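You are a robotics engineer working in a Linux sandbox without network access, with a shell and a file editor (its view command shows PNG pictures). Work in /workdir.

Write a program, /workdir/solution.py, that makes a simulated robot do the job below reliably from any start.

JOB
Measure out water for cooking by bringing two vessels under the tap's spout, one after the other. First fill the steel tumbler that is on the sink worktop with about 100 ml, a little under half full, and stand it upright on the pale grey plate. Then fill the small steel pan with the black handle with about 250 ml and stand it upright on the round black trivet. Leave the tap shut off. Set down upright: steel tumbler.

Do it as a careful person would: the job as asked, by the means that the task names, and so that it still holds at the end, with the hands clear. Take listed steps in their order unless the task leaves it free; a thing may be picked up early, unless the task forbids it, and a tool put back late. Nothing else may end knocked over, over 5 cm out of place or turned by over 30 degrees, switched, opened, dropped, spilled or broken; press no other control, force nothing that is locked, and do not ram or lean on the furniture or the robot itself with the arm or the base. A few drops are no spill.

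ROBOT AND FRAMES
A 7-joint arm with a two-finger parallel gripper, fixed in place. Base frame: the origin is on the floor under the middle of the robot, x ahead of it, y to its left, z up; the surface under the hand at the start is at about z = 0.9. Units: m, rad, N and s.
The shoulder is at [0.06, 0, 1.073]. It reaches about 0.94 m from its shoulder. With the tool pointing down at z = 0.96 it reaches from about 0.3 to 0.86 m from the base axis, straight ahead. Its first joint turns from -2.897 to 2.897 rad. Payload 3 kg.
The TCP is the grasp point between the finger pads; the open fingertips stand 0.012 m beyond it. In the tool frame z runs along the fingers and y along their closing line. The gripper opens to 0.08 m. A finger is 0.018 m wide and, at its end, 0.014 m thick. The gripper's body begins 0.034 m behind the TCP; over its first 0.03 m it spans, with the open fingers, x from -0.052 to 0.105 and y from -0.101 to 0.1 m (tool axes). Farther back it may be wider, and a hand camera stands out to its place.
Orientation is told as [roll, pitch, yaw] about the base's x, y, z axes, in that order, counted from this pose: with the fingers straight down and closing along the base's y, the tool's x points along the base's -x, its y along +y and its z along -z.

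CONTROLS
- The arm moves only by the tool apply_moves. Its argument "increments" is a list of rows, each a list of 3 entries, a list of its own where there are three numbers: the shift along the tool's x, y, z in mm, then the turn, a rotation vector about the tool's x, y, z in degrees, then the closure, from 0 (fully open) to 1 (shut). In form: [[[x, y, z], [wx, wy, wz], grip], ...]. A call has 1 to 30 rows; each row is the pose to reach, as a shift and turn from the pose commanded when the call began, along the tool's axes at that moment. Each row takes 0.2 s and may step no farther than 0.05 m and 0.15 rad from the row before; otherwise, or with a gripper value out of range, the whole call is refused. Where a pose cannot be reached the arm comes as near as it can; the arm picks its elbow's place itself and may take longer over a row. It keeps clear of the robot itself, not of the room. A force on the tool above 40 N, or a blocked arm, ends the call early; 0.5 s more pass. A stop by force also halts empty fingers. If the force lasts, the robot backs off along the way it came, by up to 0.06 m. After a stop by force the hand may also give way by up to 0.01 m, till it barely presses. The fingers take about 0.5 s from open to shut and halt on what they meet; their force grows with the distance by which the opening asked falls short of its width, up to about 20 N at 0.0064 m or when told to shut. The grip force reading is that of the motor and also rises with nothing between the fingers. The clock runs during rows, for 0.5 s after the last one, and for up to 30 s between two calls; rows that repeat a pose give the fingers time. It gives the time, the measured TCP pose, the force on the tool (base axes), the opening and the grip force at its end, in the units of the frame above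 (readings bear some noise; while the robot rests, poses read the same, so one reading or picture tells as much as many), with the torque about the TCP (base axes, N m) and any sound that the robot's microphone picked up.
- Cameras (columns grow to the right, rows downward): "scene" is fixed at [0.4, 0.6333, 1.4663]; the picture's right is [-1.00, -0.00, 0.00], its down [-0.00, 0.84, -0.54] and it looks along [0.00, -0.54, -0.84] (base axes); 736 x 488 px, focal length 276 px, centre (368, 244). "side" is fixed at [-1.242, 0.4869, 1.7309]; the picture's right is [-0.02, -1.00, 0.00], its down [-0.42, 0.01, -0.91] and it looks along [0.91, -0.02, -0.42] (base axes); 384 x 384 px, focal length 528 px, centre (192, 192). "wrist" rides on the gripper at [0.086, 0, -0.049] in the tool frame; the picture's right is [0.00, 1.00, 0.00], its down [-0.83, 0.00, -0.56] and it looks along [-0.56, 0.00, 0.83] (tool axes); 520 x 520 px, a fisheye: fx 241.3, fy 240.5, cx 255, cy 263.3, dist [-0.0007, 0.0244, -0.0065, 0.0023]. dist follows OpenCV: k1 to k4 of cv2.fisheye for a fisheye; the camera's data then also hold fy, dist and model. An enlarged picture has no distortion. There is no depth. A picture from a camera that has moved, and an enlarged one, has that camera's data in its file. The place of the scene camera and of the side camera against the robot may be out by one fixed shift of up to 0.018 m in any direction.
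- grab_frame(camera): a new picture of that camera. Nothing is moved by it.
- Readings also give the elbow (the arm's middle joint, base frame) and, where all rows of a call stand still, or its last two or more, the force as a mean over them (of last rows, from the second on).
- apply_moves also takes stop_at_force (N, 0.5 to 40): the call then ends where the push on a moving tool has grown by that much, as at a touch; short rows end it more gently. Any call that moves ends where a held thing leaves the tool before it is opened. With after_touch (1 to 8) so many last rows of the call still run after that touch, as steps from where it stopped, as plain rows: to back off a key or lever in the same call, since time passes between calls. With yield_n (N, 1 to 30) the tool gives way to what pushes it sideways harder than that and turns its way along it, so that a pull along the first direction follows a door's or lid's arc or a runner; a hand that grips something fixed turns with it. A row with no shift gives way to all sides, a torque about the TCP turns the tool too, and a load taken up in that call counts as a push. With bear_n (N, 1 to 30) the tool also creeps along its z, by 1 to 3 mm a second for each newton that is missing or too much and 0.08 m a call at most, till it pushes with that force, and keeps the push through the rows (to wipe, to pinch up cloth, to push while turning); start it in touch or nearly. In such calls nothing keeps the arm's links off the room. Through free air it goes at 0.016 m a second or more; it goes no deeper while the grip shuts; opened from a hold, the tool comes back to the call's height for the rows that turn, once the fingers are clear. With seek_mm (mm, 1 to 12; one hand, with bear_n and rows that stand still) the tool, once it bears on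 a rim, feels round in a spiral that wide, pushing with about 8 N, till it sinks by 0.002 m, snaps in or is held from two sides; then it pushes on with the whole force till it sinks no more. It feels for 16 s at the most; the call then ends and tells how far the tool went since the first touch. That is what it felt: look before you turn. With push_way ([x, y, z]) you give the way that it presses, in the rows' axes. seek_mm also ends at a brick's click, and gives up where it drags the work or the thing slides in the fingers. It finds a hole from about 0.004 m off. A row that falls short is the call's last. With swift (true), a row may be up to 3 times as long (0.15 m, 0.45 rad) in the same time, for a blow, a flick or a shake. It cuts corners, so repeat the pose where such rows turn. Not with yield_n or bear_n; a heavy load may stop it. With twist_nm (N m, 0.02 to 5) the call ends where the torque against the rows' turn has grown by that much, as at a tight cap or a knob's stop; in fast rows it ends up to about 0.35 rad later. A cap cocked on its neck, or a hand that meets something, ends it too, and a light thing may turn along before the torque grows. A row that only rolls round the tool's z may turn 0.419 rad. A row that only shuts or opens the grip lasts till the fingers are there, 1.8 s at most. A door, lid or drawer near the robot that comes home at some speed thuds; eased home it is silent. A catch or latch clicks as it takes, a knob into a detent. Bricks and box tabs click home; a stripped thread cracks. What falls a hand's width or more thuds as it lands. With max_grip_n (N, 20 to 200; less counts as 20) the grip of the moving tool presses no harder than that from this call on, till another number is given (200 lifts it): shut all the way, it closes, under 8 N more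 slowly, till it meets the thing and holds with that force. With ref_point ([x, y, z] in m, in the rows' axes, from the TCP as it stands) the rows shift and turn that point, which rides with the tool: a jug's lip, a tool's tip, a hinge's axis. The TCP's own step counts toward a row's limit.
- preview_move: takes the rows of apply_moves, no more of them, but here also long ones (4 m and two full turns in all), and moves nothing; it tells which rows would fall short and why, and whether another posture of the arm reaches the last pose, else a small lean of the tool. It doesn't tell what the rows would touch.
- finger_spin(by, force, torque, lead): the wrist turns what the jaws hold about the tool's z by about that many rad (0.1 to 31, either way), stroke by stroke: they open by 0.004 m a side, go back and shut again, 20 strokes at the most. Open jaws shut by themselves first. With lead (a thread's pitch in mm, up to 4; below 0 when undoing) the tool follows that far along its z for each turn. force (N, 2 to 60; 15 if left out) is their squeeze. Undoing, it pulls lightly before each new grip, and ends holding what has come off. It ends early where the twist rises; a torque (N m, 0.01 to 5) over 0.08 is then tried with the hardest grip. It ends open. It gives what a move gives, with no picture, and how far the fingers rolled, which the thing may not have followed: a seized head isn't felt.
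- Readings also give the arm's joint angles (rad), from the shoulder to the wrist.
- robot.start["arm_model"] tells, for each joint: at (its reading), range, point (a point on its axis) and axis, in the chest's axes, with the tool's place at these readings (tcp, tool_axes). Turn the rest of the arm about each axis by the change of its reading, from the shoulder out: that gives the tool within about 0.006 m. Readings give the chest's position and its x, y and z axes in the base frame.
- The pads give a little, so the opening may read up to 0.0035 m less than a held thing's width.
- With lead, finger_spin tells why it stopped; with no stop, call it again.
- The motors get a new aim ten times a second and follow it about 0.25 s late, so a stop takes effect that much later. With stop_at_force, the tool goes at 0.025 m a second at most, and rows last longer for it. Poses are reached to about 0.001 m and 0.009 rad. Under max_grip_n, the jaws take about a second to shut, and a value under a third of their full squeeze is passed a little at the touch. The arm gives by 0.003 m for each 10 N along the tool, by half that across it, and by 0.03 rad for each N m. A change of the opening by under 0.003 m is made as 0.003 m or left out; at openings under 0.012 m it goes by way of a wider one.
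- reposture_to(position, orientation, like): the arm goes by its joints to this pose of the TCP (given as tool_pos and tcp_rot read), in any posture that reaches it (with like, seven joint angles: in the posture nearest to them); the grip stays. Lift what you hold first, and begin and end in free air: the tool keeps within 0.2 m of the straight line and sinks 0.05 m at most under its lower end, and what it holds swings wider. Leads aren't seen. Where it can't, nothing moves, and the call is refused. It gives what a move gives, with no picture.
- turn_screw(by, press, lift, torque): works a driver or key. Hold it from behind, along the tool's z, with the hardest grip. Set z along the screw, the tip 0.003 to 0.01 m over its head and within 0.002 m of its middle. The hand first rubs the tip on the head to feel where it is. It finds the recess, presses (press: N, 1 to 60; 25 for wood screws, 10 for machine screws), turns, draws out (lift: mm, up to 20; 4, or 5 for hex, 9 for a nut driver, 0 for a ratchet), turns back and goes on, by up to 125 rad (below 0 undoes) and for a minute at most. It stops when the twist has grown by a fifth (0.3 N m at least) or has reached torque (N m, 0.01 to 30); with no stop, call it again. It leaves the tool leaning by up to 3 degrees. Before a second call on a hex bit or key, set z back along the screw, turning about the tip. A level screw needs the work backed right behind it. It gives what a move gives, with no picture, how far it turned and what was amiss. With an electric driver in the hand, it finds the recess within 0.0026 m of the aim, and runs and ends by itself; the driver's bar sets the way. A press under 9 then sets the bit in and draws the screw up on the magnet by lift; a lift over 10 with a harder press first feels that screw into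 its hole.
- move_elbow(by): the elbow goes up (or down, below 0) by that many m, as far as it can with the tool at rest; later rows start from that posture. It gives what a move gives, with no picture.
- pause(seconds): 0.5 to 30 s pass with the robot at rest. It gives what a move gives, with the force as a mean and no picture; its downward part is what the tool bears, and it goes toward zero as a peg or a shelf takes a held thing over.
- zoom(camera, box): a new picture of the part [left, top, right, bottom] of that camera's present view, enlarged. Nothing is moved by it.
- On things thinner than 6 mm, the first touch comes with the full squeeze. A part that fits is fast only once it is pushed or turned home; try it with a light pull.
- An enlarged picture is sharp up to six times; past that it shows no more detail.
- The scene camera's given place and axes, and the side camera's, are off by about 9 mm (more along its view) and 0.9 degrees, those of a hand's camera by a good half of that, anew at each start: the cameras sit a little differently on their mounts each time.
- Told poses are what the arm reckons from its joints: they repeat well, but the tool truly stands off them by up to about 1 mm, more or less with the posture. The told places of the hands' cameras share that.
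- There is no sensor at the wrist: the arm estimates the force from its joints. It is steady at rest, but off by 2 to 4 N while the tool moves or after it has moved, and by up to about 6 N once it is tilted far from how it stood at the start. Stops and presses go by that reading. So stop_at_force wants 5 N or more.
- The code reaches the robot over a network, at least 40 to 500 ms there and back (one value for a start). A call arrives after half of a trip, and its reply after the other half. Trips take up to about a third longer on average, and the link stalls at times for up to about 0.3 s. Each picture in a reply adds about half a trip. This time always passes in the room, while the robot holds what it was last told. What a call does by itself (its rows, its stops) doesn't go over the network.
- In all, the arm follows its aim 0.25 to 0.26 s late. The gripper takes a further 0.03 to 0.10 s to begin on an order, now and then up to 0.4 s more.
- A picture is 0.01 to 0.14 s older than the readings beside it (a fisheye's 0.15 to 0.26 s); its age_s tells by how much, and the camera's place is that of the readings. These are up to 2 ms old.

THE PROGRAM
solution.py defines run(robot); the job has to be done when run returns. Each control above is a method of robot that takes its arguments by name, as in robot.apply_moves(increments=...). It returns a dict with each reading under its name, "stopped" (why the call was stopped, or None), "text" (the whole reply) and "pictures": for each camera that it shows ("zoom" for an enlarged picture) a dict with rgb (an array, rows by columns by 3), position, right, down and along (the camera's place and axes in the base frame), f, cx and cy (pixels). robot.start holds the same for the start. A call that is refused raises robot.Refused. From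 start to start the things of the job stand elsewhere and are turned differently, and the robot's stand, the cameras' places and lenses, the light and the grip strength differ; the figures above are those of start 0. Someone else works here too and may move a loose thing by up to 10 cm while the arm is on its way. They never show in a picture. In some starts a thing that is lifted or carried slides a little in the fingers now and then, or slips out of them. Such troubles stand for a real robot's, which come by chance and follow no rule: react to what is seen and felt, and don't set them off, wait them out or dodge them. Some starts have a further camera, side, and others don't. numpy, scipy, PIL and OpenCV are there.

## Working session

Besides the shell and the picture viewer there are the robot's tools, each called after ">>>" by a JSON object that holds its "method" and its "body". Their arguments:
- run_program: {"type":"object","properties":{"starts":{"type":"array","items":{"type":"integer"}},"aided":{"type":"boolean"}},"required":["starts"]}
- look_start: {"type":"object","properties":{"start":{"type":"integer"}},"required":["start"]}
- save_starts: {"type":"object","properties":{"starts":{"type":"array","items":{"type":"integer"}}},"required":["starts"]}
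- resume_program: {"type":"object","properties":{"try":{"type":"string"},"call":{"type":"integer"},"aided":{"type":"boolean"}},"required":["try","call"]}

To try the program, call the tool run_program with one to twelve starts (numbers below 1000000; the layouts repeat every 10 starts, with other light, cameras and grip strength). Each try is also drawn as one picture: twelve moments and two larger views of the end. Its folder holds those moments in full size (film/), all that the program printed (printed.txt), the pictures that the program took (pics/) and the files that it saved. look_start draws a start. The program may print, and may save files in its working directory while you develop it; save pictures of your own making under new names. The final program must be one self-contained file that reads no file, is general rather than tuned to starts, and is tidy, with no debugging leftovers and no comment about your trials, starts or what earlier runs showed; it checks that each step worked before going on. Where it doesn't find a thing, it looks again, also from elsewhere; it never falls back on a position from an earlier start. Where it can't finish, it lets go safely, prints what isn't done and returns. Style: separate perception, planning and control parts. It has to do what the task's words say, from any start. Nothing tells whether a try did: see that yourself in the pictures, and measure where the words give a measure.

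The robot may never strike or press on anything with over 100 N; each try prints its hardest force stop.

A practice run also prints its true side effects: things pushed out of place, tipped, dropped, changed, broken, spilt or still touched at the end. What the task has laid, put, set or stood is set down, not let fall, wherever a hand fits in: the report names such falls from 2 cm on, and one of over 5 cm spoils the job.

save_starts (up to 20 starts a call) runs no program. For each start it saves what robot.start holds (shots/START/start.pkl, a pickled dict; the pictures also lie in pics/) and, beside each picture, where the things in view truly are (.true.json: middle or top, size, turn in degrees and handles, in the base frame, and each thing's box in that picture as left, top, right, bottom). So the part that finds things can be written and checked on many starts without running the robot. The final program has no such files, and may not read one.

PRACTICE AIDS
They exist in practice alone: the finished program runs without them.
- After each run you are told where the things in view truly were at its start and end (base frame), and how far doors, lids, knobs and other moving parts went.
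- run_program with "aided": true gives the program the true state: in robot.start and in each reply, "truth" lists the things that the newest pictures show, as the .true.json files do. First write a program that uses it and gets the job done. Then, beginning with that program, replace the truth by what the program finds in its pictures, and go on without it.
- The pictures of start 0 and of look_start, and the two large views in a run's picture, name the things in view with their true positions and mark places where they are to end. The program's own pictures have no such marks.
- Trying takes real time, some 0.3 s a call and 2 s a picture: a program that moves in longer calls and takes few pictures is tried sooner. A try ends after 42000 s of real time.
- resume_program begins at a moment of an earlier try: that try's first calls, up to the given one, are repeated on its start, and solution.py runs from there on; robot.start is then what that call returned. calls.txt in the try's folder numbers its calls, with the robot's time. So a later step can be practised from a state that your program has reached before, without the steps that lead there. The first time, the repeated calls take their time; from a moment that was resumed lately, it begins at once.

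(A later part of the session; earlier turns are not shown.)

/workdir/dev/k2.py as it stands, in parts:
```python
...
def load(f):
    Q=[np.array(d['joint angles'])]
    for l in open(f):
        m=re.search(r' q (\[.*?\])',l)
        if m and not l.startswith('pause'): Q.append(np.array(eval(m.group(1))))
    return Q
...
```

```bash
cd /workdir; cat dev/lib0.py; cat dev/rect.py; cat dev/room0.py; cat dev/k3.py; cat dev/show.sh; cat dev/e4.py
```

```text
import numpy as np, cv2, pickle, json
from scipy.spatial.transform import Rotation as Rot
R0=np.diag([-1.,1.,-1.])
def rpy2R(r): return Rot.from_euler('xyz',r).as_matrix()@R0
def R2rpy(R): return Rot.from_matrix(R@R0).as_euler('xyz')
def Rz(a): return Rot.from_euler('z',a).as_matrix()
def toolR(heading,tilt,spin=0.):
    """fingers lean by tilt from straight down toward heading; spin 0: camera on the low/near side"""
    return Rz(heading)@Rot.from_euler('y',-tilt).as_matrix()@R0@Rz(spin)
class Arm:
    def __init__(s,robot):
        s.r=robot; s.last=robot.start; s.grip=1-min(1,robot.start['grip_width']/0.08); s.sync(); s.log=[]
    def sync(s):
        s.p=np.array(s.last['tool_pos'],float); s.R=rpy2R(s.last['tcp_rot'])
    def note(s,tag,o):
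        print(tag,'t',o.get('time_s'),'p',o.get('tool_pos'),'r',o.get('tcp_rot'),'F',o.get('wrist_force'),'T',o.get('ft_torque'),'w',o.get('grip_width'),o.get('finger_force'),'q',o.get('joint angles'),'stop',o.get('stopped'))
    def rows(s,poses,**kw):
        inc=[]
        for p,R,g in poses:
            inc.append([(s.R.T@(p-s.p)*1000).tolist(),np.degrees(Rot.from_matrix(s.R.T@R).as_rotvec()).tolist(),float(g)])
        o=s.r.apply_moves(increments=inc,**kw); s.last=o; s.grip=poses[-1][2]
        if o['stopped']: s.sync(); print('STOPPED',o['text'])
        else: s.p,s.R=np.array(poses[-1][0],float),poses[-1][1]
        return o
    def move(s,p=None,R=None,g=None,v=0.15,w=0.6,hold=0,tag='move',**kw):
        p=s.p if p is None else np.array(p,float); R=s.R if R is None else R; g=s.grip if g is None else g
        rv=Rot.from_matrix(s.R.T@R).as_rotvec()
        n=int(max(1,np.ceil(np.linalg.norm(p-s.p)/(v*0.2)),np.ceil(np.linalg.norm(rv)/(w*0.2))))
        P=[(s.p+(p-s.p)*i/n,s.R@Rot.from_rotvec(rv*i/n).as_matrix(),g) for i in range(1,n+1)]
        P+=[P[-1]]*hold
        for i in range(0,len(P),30):
            o=s.rows(P[i:i+30],**kw)
            if o['stopped']: break
        s.note(tag,o); return o
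    def repost(s,p,R,like=None):
        kw={} if like is None else dict(like=[float(x) for x in like])
        o=s.r.reposture_to(position=[float(x) for x in p],orientation=R2rpy(R).tolist(),**kw); s.last=o; s.sync(); s.note('repost',o); return o
    def save(s,name,o):
        pickle.dump(o,open(name+'.pkl','wb')); return o
def project(cam,P):
    d=np.asarray(P,float)-cam['position']; x=d@np.asarray(cam['right']); y=d@np.asarray(cam['down']); z=d@np.asarray(cam['along'])
    if cam.get('model')=='fisheye':
        r=np.hypot(x,y)+1e-12; t=np.arctan2(r,z); k=cam['dist']; t2=t*t
        td=t*(1+t2*(k[0]+t2*(k[1]+t2*(k[2]+t2*k[3]))))
        return np.stack([cam['cx']+cam['f']*td*x/r,cam['cy']+cam['fy']*td*y/r],-1)
    return np.stack([cam['cx']+cam['f']*x/z,cam['cy']+cam.get('fy',cam['f'])*y/z],-1)
def zoom_at(robot,cam,name,P,half):
    c=project(cam,P); H,W=cam['rgb'].shape[:2]
    x=int(np.clip(c[0],half,W-half)); y=int(np.clip(c[1],half,H-half))
    return robot.zoom(camera=name,box=[x-half,y-half,x+half,y+half])
def tr(o,name):
    for t in o.get('truth') or []:
        if t['name']==name: return t
def short(o,*names):
    for n in names:
        t=tr(o,n)
        if t: print('   TRUE',{k:v for k,v in t.items() if k not in ('moves','axis','pivot','shut_open','box')})
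from lib0 import *
def rectify(cam,z,x0,x1,y0,y1,res):
    xs=np.arange(x1,x0,-res); ys=np.arange(y1,y0,-res)
    X,Y=np.meshgrid(xs,ys,indexing='ij'); P=np.stack([X,Y,np.full_like(X,z)],-1)
    uv=project(cam,P).astype(np.float32)
    return cv2.remap(cam['rgb'],uv[...,0],uv[...,1],cv2.INTER_CUBIC)[:,:,::-1].copy()
def grid(im,x1,y1,res,step=0.05):
    for x in np.arange(np.floor(x1/step)*step,x1-im.shape[0]*res,-step):
        r=int(round((x1-x)/res)); cv2.line(im,(0,r),(12,r),(0,255,255),1); cv2.putText(im,f'{x:.2f}',(14,r+4),0,0.4,(0,255,255),1)
        for y in np.arange(np.floor(y1/step)*step,y1-im.shape[1]*res,-step):
            c=int(round((y1-y)/res)); cv2.drawMarker(im,(c,r),(0,255,255),cv2.MARKER_CROSS,5)
    for y in np.arange(np.floor(y1/step)*step,y1-im.shape[1]*res,-step):
        c=int(round((y1-y)/res)); cv2.putText(im,f'{y:.2f}',(c-15,14),0,0.4,(0,255,255),1)
    return im
if __name__=='__main__':
    d=pickle.load(open('../shots/1/start.pkl','rb'))
    im=rectify(d['pictures']['wrist'],0.902,0.15,0.9,-0.6,0.5,0.0008)
    cv2.imwrite('../v/m.png',grid(im,0.9,0.5,0.0008))
def tap_capsules():
    arc=[(-0.095+0.095*np.cos(a),0,1.162+0.095*np.sin(a)) for a in np.linspace(0,np.pi,7)]
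    line=[(0,0,0.98)]+arc+[(-0.19,0,1.118)]
    return [(a,b,0.014) for a,b in zip(line,line[1:])]+[((0,0,0.9),(0,0,0.975),0.023),((0,0,0.952),(0,-0.06,0.952),0.018)]
def capdist(P,caps):
    a=np.array([c[0] for c in caps],float); b=np.array([c[1] for c in caps],float); r=np.array([c[2] for c in caps])
    d=b-a; w=P[...,None,:]-a; t=np.clip((w*d).sum(-1)/(d*d).sum(-1),0,1)
    return (np.linalg.norm(w-t[...,None]*d,axis=-1)-r).min(-1)
from lib0 import *
exec(open('p0_head.py').read()); exec(open('kin1.py').read()); exec(open('room0.py').read())
np.set_printoptions(precision=2,suppress=True,linewidth=200)
d=pickle.load(open('../shots/1/start.pkl','rb')); K=Kinematics(d)
TAPS={'1':(0.788,-0.189,0),'3':(0.788,-0.239,0),'5':(0.838,-0.238,45),'4':(0.838,-0.188,45),'8':(0.888,-0.188,45),'6':(0.888,-0.238,45)}
caps=tap_capsules(); stream=[((-0.19,0,1.1),(-0.19,0,0.7),0.005)]
G=np.array([(h,t,s,sw) for h in range(-10,61,5) for t in range(10,86,5) for s in (-240,-210,-180,-150,-120,-90,-60,-30,0,30,60,90) for sw in (-0.6,0,0.6)],float)
res={}
for k,(u,v,y) in TAPS.items():
    o=turn(UP,rad(y))@[u,v,0]; F=Frame(o[0],o[1],rad(y)); p=F.out([0,-0.065,1.04])
    P=np.c_[np.tile(p,(len(G),1)),rad(G[:,0]+y),rad(G[:,1]),rad(G[:,2])]
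    az=np.arctan2(p[1],p[0]-0.06); q=np.c_[az-G[:,3],0.5+0*G[:,0],G[:,3]*1.2,1.6+0*G[:,0],0*G[:,0],0.9+0*G[:,0],np.clip(-rad(G[:,0])+az-rad(y)+rad(G[:,2]),-3.6,2)]
    q,e=K.follow(q,P,40); C,r=K.spheres(q,0.03); L=F.into(C)
    dt=(capdist(L,caps)-r)[:,:-6].min(1); ds=(capdist(L,stream)-r).min(1); dw=np.minimum(0.057-L[...,0]-r,L[...,1]+0.303-r).min(1)
    c=np.minimum(np.minimum(dt,ds),dw); c[e>1e-3]=-1; res[k]=(c,q,dt,ds,dw)
    for i in np.argsort(-c)[:4]: print(k,G[i],'%.3f tap %.3f stream %.3f wall %.3f'%(c[i],dt[i],ds[i],dw[i]),q[i])
c=np.min([res[k][0].reshape(-1,3).max(1) for k in res],0)
for i in np.argsort(-c)[:25]: print(G[3*i,:3],'%.3f'%c[i],np.array([res[k][0].reshape(-1,3)[i] for k in res]).ravel()*100)
#!/bin/bash
# usage: show.sh rundir cols height
cd /workdir/runs/$1*; cut -c1-${4:-210} printed.txt; python3 /workdir/dev/mont.py /workdir/v/m.png ${2:-4} ${3:-420} $(ls pics/*.png | grep -v 000_)
D=np.radians; up=np.array([0,0,1.])
def lever(a,frm,to):
    R=toolR(D(22),D(58)); piv=np.array([0.788,-0.254,0.952])
    def pose(d):
        Q=Rot.from_euler('y',-D(d)).as_matrix(); return piv+Q@np.array([0,0,0.086]),Q@R
    p,Rg=pose(frm)
    out=np.array([0.52,-0.36,1.12]); mid=p-0.05*Rg[:,2]; mid2=np.array([0.66,-0.33,1.08])
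    a.move(out,toolR(D(10),D(45)),g=0.5); a.move(mid2,Rg); a.move(mid,Rg); a.move(p,Rg,v=0.05)
    a.move(g=1.0,tag='grip')
    a.move(*pose(to),v=0.02,w=0.1,tag='lever')
    a.move(g=0.5); a.move(a.p-0.05*a.R[:,2]); a.move(mid2); a.move(out,toolR(D(10),D(45)))
    a.move([0.42,-0.3,1.15],toolR(0,D(25)))
def run(robot):
    a=Arm(robot); st=robot.start; c=st['pictures']['side']
    a.move([0.42,-0.3,1.2],toolR(0,D(20)))
    lever(a,0,9)
    o=a.save('s0',zoom_at(robot,c,'side',[0.65,-0.19,1.1],90)); short(o,'tap lever','tap spout')
    T=np.array([0.646,0.099,0.975]); hd=D(10); d=np.array([np.cos(hd),np.sin(hd),0])
    R=toolR(hd,D(25))
    a.move([0.42,0.05,1.15],toolR(0,0.4),g=0)
    a.move(T-0.028*d+0.08*up,R); a.move(T-0.028*d,v=0.08); a.move(T-0.003*d,v=0.04)
    a.move(g=1.0,tag='grip'); a.move(a.p+0.06*up,v=0.08)
    a.move([0.55,-0.05,1.03],toolR(0,D(25)))
    Rf=toolR(0,D(50)); F=np.array([0.598-0.009,-0.189,0.97])
    a.move(F-[0.06,0,0],Rf); a.note('pause',robot.pause(seconds=1));a.note('pause',robot.pause(seconds=1))
    a.move(F,v=0.15,tag='in')
    for i in range(8): a.note('pause',robot.pause(seconds=0.5))
    o=a.save('s1',zoom_at(robot,c,'side',[0.6,-0.19,1.02],60)); short(o,'steel tumbler')
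    a.move(F-[0.06,0,0],v=0.15,tag='out')
    for i in range(3): a.note('pause',robot.pause(seconds=0.5))
    a.move([0.53,-0.05,1.05],toolR(0,D(25)))
    P=np.array([0.6,0.33,0.908+0.075]); hd=D(30); d=np.array([np.cos(hd),np.sin(hd),0])
    a.move(P+0.07*up,toolR(hd,D(25))); a.move(P+0.01*up); a.move(P-0.01*up,v=0.02,stop_at_force=6)
    a.move(g=0); a.move(a.p-0.025*d,v=0.04); a.move(a.p+0.1*up)
    o=a.save('w1',robot.grab_frame(camera='wrist')); short(o,'steel tumbler')
    a.move([0.62,0.33,1.12],toolR(0,0.0)); a.move([0.69,0.33,1.07],toolR(0,0.0))
    o=a.save('w2',robot.grab_frame(camera='wrist'))
    a.save('w2z',zoom_at(robot,o['pictures']['wrist'],'wrist',[0.6,0.33,0.96],90))
    a.move([0.45,0.2,1.15],toolR(0,0))
    C=np.array([0.5,0.14,0.9]); G=C+np.array([-0.10,0,0.063]); R=toolR(0,D(22),np.pi)
    a.move(G+0.15*up,toolR(D(90),0)@Rz(0),g=0.3); a.move(R=toolR(D(175),0)); a.move(R=R)
    a.move(G+0.03*up); a.move(G,v=0.05,stop_at_force=8)
    a.move(g=1.0,tag='grip'); a.note('pause',robot.pause(seconds=0.5))
    o=a.save('s6',zoom_at(robot,c,'side',G+0.03*up,80)); short(o,'milk pan')
    a.move(a.p+0.05*up,v=0.05); a.note('pause',robot.pause(seconds=1))
    o=a.save('s7',zoom_at(robot,c,'side',G+0.03*up,80)); short(o,'milk pan')
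    o=a.save('w4',robot.grab_frame(camera='wrist'))
    R=toolR(D(-10),D(30),np.pi); d=np.array([np.cos(D(-10)),np.sin(D(-10)),0]); F=np.array([0.598,-0.189,1.0])-0.12*d
    a.move(F-0.08*d+0.02*up,R); a.move(F-0.08*d); a.note('pause',robot.pause(seconds=1))
    a.move(F,tag='in')
    for i in range(10): a.note('pause',robot.pause(seconds=1))
    o=a.save('s8',zoom_at(robot,c,'side',[0.55,-0.19,1.02],80)); short(o,'milk pan')
    o=a.save('w5',robot.grab_frame(camera='wrist'))
    a.move(F-0.08*d,tag='out')
    for i in range(3): a.note('pause',robot.pause(seconds=1))
    o=a.save('w6',robot.grab_frame(camera='wrist')); short(o,'milk pan')
    hd=D(45); d=np.array([np.cos(hd),np.sin(hd),0]); P=np.array([0.375,0.385,0.918+0.063])-0.1*d
    a.move([0.38,0,1.04]); a.move(P+0.05*up,toolR(hd,D(26),np.pi))
    o=a.save('w7',robot.grab_frame(camera='wrist')); short(o,'milk pan')
    a.move(P-0.005*up,v=0.02,stop_at_force=12)
    a.move(g=0.3); a.move(a.p+0.15*up)
    o=a.save('w8',robot.grab_frame(camera='wrist')); short(o,'milk pan')
    a.move([0.4,0,1.2],toolR(D(170),0)); a.move(R=toolR(D(80),0)); a.move([0.42,-0.3,1.2],toolR(0,D(20)))
    lever(a,8,-2)
    o=a.save('s9',zoom_at(robot,c,'side',[0.65,-0.19,1.1],90)); short(o,'tap lever','tap spout')
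```

```bash
cd /workdir; cat dev/mont.py; ls shots/0 shots/0/pics; python3 -c "
import json
d=json.load(open('shots/0/pics/000_scene.true.json'))
print(json.dumps(d)[:4000])
"; python3 dev/mont.py v/m.png 3 488 shots/{0,1,2,3,4,5}/pics/000_scene.png
```

```text
import sys,cv2,numpy as np
out=sys.argv[1]; cols=int(sys.argv[2]); H=int(sys.argv[3]); ims=[]
for f in sys.argv[4:]:
    im=cv2.imread(f); im=cv2.resize(im,(int(im.shape[1]*H/im.shape[0]),H),interpolation=cv2.INTER_AREA if im.shape[0]>H else cv2.INTER_CUBIC)
    cv2.putText(im,'/'.join(f.split('/')[-3:]).replace('pics/','').replace('.png',''),(4,16),0,0.5,(0,255,255),1); ims.append(im)
W=max(i.shape[1] for i in ims)
ims=[np.pad(i,((0,0),(0,W-i.shape[1]),(0,0))) for i in ims]
while len(ims)%cols: ims.append(np.zeros_like(ims[0]))
cv2.imwrite(out,np.vstack([np.hstack(ims[i:i+cols]) for i in range(0,len(ims),cols)]))
shots/0:
pics
start.pkl

shots/0/pics:
000_scene.json
000_scene.png
000_scene.true.json
000_side.json
000_side.png
000_side.true.json
000_wrist.json
000_wrist.png
000_wrist.true.json
{"time_s": 0.0, "things": [{"name": "steel tumbler", "centre": [0.403, 0.591, 0.947], "size": [0.078, 0.076, 0.094], "yaw": -50.0, "tilt": 0, "foot_top_z": [0.9, 0.994], "box": [327, 375, 379, 434]}, {"name": "side plate", "centre": [0.218, 0.697, 0.911], "size": [0.196, 0.196, 0.022], "yaw": 38.0, "tilt": 0, "foot_top_z": [0.9, 0.922], "box": [409, 411, 537, 488]}, {"name": "milk pan", "centre": [0.27, 0.402, 0.949], "size": [0.288, 0.145, 0.098], "yaw": -135.0, "tilt": 0, "foot_top_z": [0.9, 0.998], "handles": [[0.212, 0.339, 0.976]], "box": [361, 240, 473, 362]}, {"name": "trivet", "centre": [0.062, 0.52, 0.909], "size": [0.18, 0.18, 0.018], "yaw": -58.0, "tilt": 0, "foot_top_z": [0.9, 0.918], "box": [487, 317, 589, 421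]}, {"name": "washing-up liquid", "centre": [0.481, 0.707, 1.012], "size": [0.078, 0.05, 0.225], "yaw": -45.0, "tilt": 0, "foot_top_z": [0.9, 1.125], "box": [260, 463, 321, 488]}, {"name": "mixer jar", "centre": [0.095, 0.951, 1.153], "size": [0.19, 0.136, 0.205], "yaw": -45.0, "tilt": 0, "foot_top_z": [1.05, 1.255], "handles": [[0.154, 0.892, 1.177]]}]}
```

View /workdir/v/m.png

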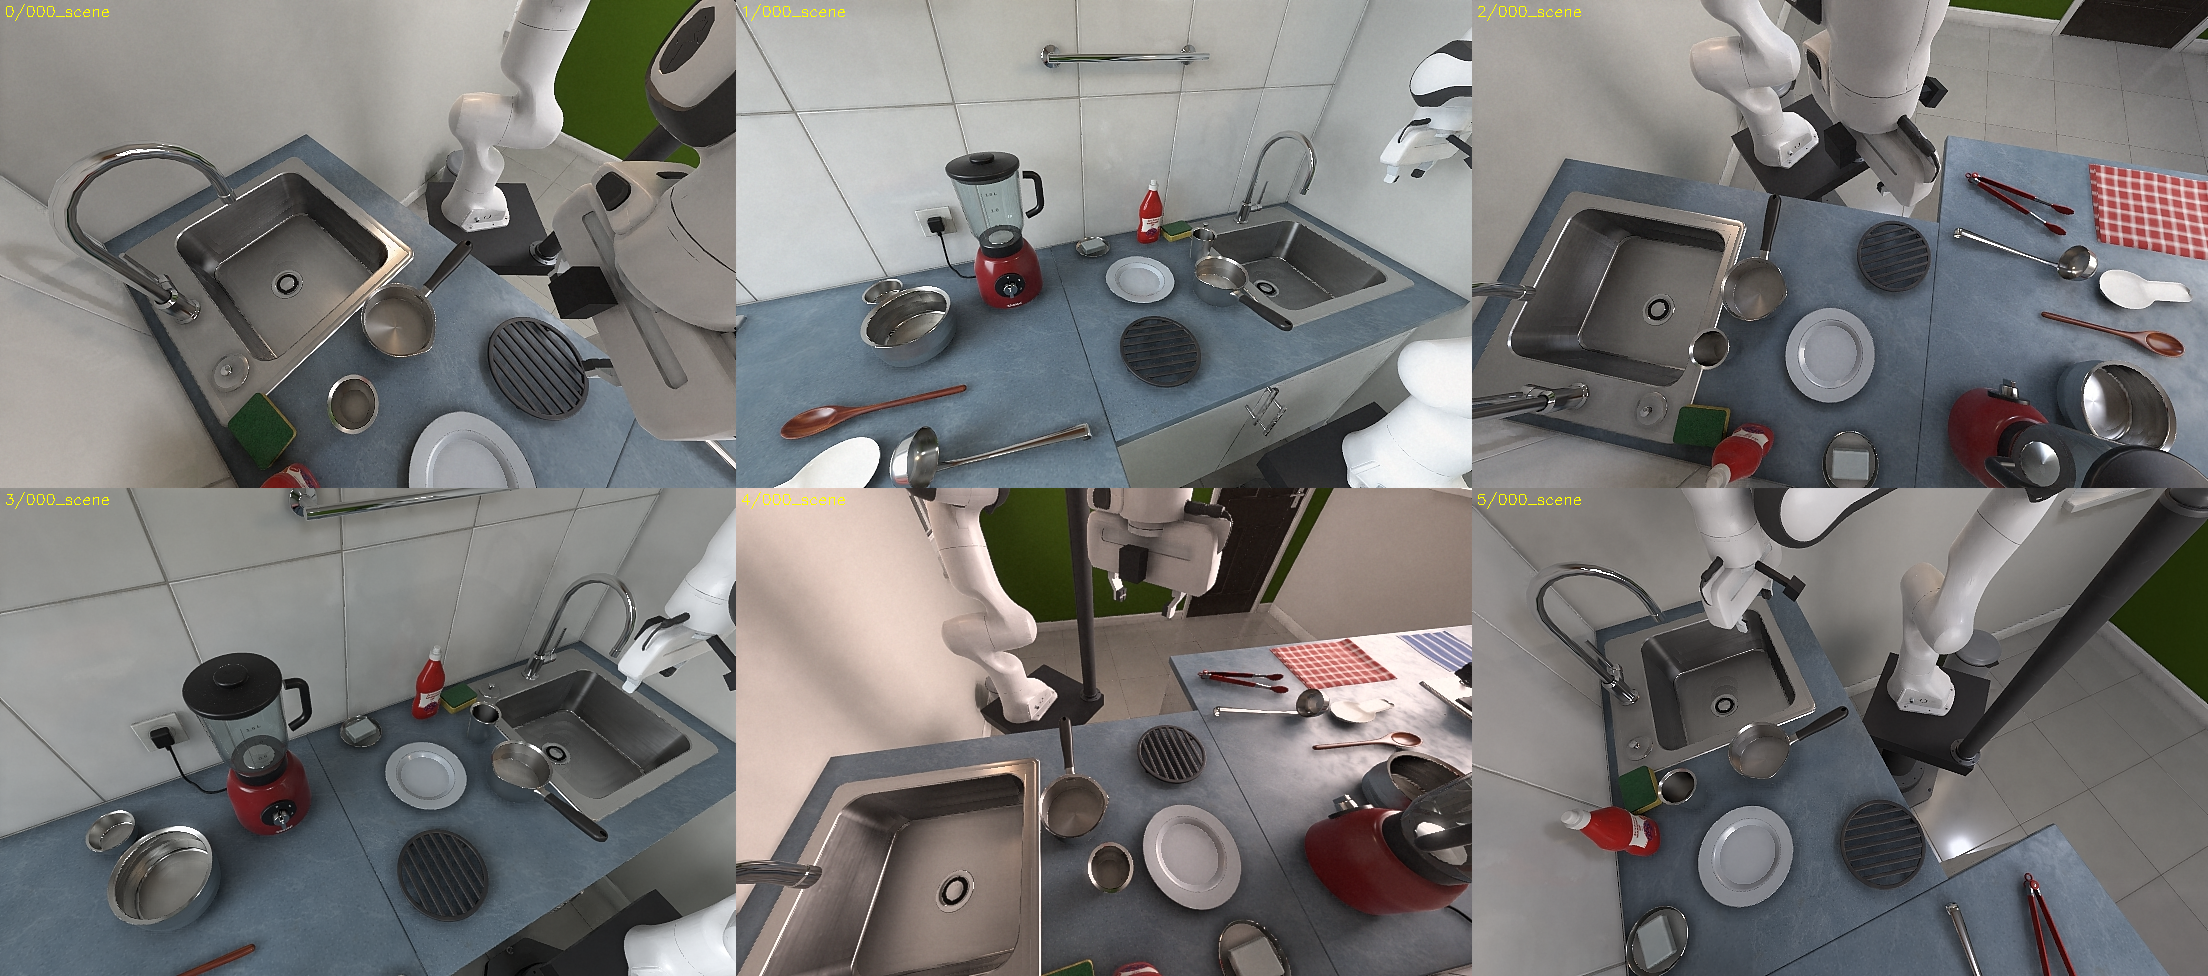

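```bash
cd /workdir; python3 dev/mont.py v/m.png 3 488 shots/{6,7,8,9,16,18}/pics/000_scene.png; python3 dev/mont.py v/m2.png 5 420 shots/{0,1,2,3,4,5,6,7,8,9}/pics/000_wrist.png; python3 - <<'E'
import pickle,json,numpy as np
for s in range(20):
    d=pickle.load(open(f'shots/{s}/start.pkl','rb'))
    print(s,d['tool_pos'],d['tcp_rot'],np.round(d['joint angles'],2),np.round(d['pictures']['scene']['position'],2),list(d['pictures']))
print({k:v for k,v in d['pictures']['wrist'].items() if k!='rgb'})
print({k:v for k,v in d['pictures']['scene'].items() if k!='rgb'})
E
```

```text
0 [0.1661, 0.5233, 1.1955] [0.0, 0.0, 0.0] [ 1.35 -0.09  0.02  1.86  0.    1.38  1.37] [0.4  0.63 1.47] ['scene', 'wrist', 'side']
1 [0.4211, -0.2422, 1.227] [0.0, -0.001, 0.0] [-0.51 -0.39 -0.07  2.08 -0.02  1.45 -0.57] [0.07 0.64 1.47] ['scene', 'wrist', 'side']
2 [0.0712, 0.4765, 1.2642] [0.0, 0.0, 0.0] [ 1.12 -0.27  0.36  1.85  0.09  1.55  1.47] [0.21 0.64 1.62] ['scene', 'wrist', 'side']
3 [0.4261, -0.0007, 1.2514] [0.0, -0.002, 0.0] [ 0.02 -0.59 -0.01  2.17 -0.01  1.56  0.  ] [0.24 0.64 1.63] ['scene', 'wrist', 'side']
4 [0.0264, 0.4612, 1.274] [0.009, 0.011, -0.023] [ 0.92 -0.36  0.57  1.86  0.2   1.58  1.49] [0.39 0.64 1.47] ['scene', 'wrist', 'side']
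5 [0.3745, 0.2634, 1.19] [0.0, 0.0, 0.002] [ 0.64 -0.47  0.04  2.24  0.02  1.37  0.68] [0.06 0.64 1.62] ['scene', 'wrist', 'side']
6 [0.2808, 0.3313, 1.2277] [0.0, 0.0, 0.0] [ 0.87 -0.51  0.09  2.17  0.04  1.48  0.94] [0.22 0.64 1.46] ['scene', 'wrist', 'side']
7 [0.4949, -0.2218, 1.248] [0.0, 0.0, 0.0] [-0.25 -0.22 -0.19  1.86 -0.04  1.5  -0.44] [0.07 0.49 1.47] ['scene', 'wrist', 'side']
8 [0.3697, 0.0774, 1.2165] [0.0, 0.0, 0.002] [ 0.14 -0.76  0.07  2.37  0.05  1.52  0.19] [0.22 0.49 1.62] ['scene', 'wrist', 'side']
9 [0.4096, -0.1435, 1.2403] [-0.002, 0.002, 0.0] [-0.29 -0.56 -0.07  2.18 -0.04  1.52 -0.35] [0.23 0.48 1.47] ['scene', 'wrist', 'side']
10 [0.2364, 0.4688, 1.2029] [0.0, 0.0, 0.002] [ 1.2  -0.19  0.    1.95  0.    1.39  1.21] [0.23 0.64 1.46] ['scene', 'wrist', 'side']
11 [0.282, 0.3922, 1.1954] [-0.002, 0.0, 0.002] [ 1.02 -0.35  0.03  2.12  0.01  1.37  1.04] [0.39 0.63 1.47] ['scene', 'wrist', 'side']
12 [0.3037, 0.3243, 1.1781] [0.0, 0.0, 0.002] [ 0.89 -0.49  0.03  2.28  0.01  1.34  0.91] [0.4  0.64 1.47] ['scene', 'wrist', 'side']
13 [0.3642, 0.2442, 1.2525] [-0.002, 0.0, -0.002] [ 0.6  -0.52  0.06  2.12  0.03  1.54  0.65] [0.07 0.49 1.47] ['scene', 'wrist', 'side']
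14 [0.3974, 0.1021, 1.2514] [0.0, 0.0, 0.0] [ 0.14 -0.64  0.1   2.2   0.06  1.57  0.23] [0.06 0.64 1.47] ['scene', 'wrist', 'side']
15 [-0.0282, 0.4787, 1.2469] [0.0, -0.002, 0.0] [ 0.78 -0.35  0.81  1.86  0.25  1.53  1.54] [0.4  0.64 1.62] ['scene', 'wrist', 'side']
16 [-0.026, 0.4991, 1.2267] [0.0, 0.0, 0.002] [ 0.43 -0.45  1.07  1.85  0.39  1.52  1.43] [0.22 0.64 1.62] ['scene', 'wrist', 'side']
17 [0.4192, -0.2448, 1.2061] [-0.003, -0.002, 0.0] [-0.47 -0.4  -0.11  2.14 -0.04  1.4  -0.56] [0.39 0.48 1.47] ['scene', 'wrist', 'side']
18 [-0.0611, 0.4059, 1.2626] [0.0, 0.002, 0.002] [ 1.26 -0.47  0.45  2.    0.2   1.57  1.67] [0.22 0.64 1.62] ['scene', 'wrist', 'side']
19 [0.4258, -0.1068, 1.2068] [0.0, 0.0, -0.004] [-0.2  -0.56 -0.07  2.27 -0.04  1.44 -0.25] [0.23 0.48 1.47] ['scene', 'wrist', 'side']
{'position': array([ 0.3404, -0.1068,  1.2552]), 'right': array([3.5e-03, 1.0e+00, 4.0e-04]), 'down': array([ 0.8268, -0.0032,  0.5625]), 'along': array([ 0.5625, -0.0016, -0.8268]), 'f': 241.3, 'cx': 255.0, 'cy': 263.3, 'fy': 240.5, 'dist': array([-0.0007,  0.0244, -0.0065,  0.0023]), 'model': 'fisheye', 'age_s': 0.2}
{'position': array([0.2261, 0.4808, 1.4689]), 'right': array([-0.9534, -0.3017,  0.    ]), 'down': array([-0.2282,  0.7212, -0.6541]), 'along': array([ 0.1973, -0.6236, -0.7564]), 'f': 303.6, 'cx': 368.0, 'cy': 244.0, 'age_s': 0.043}
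```

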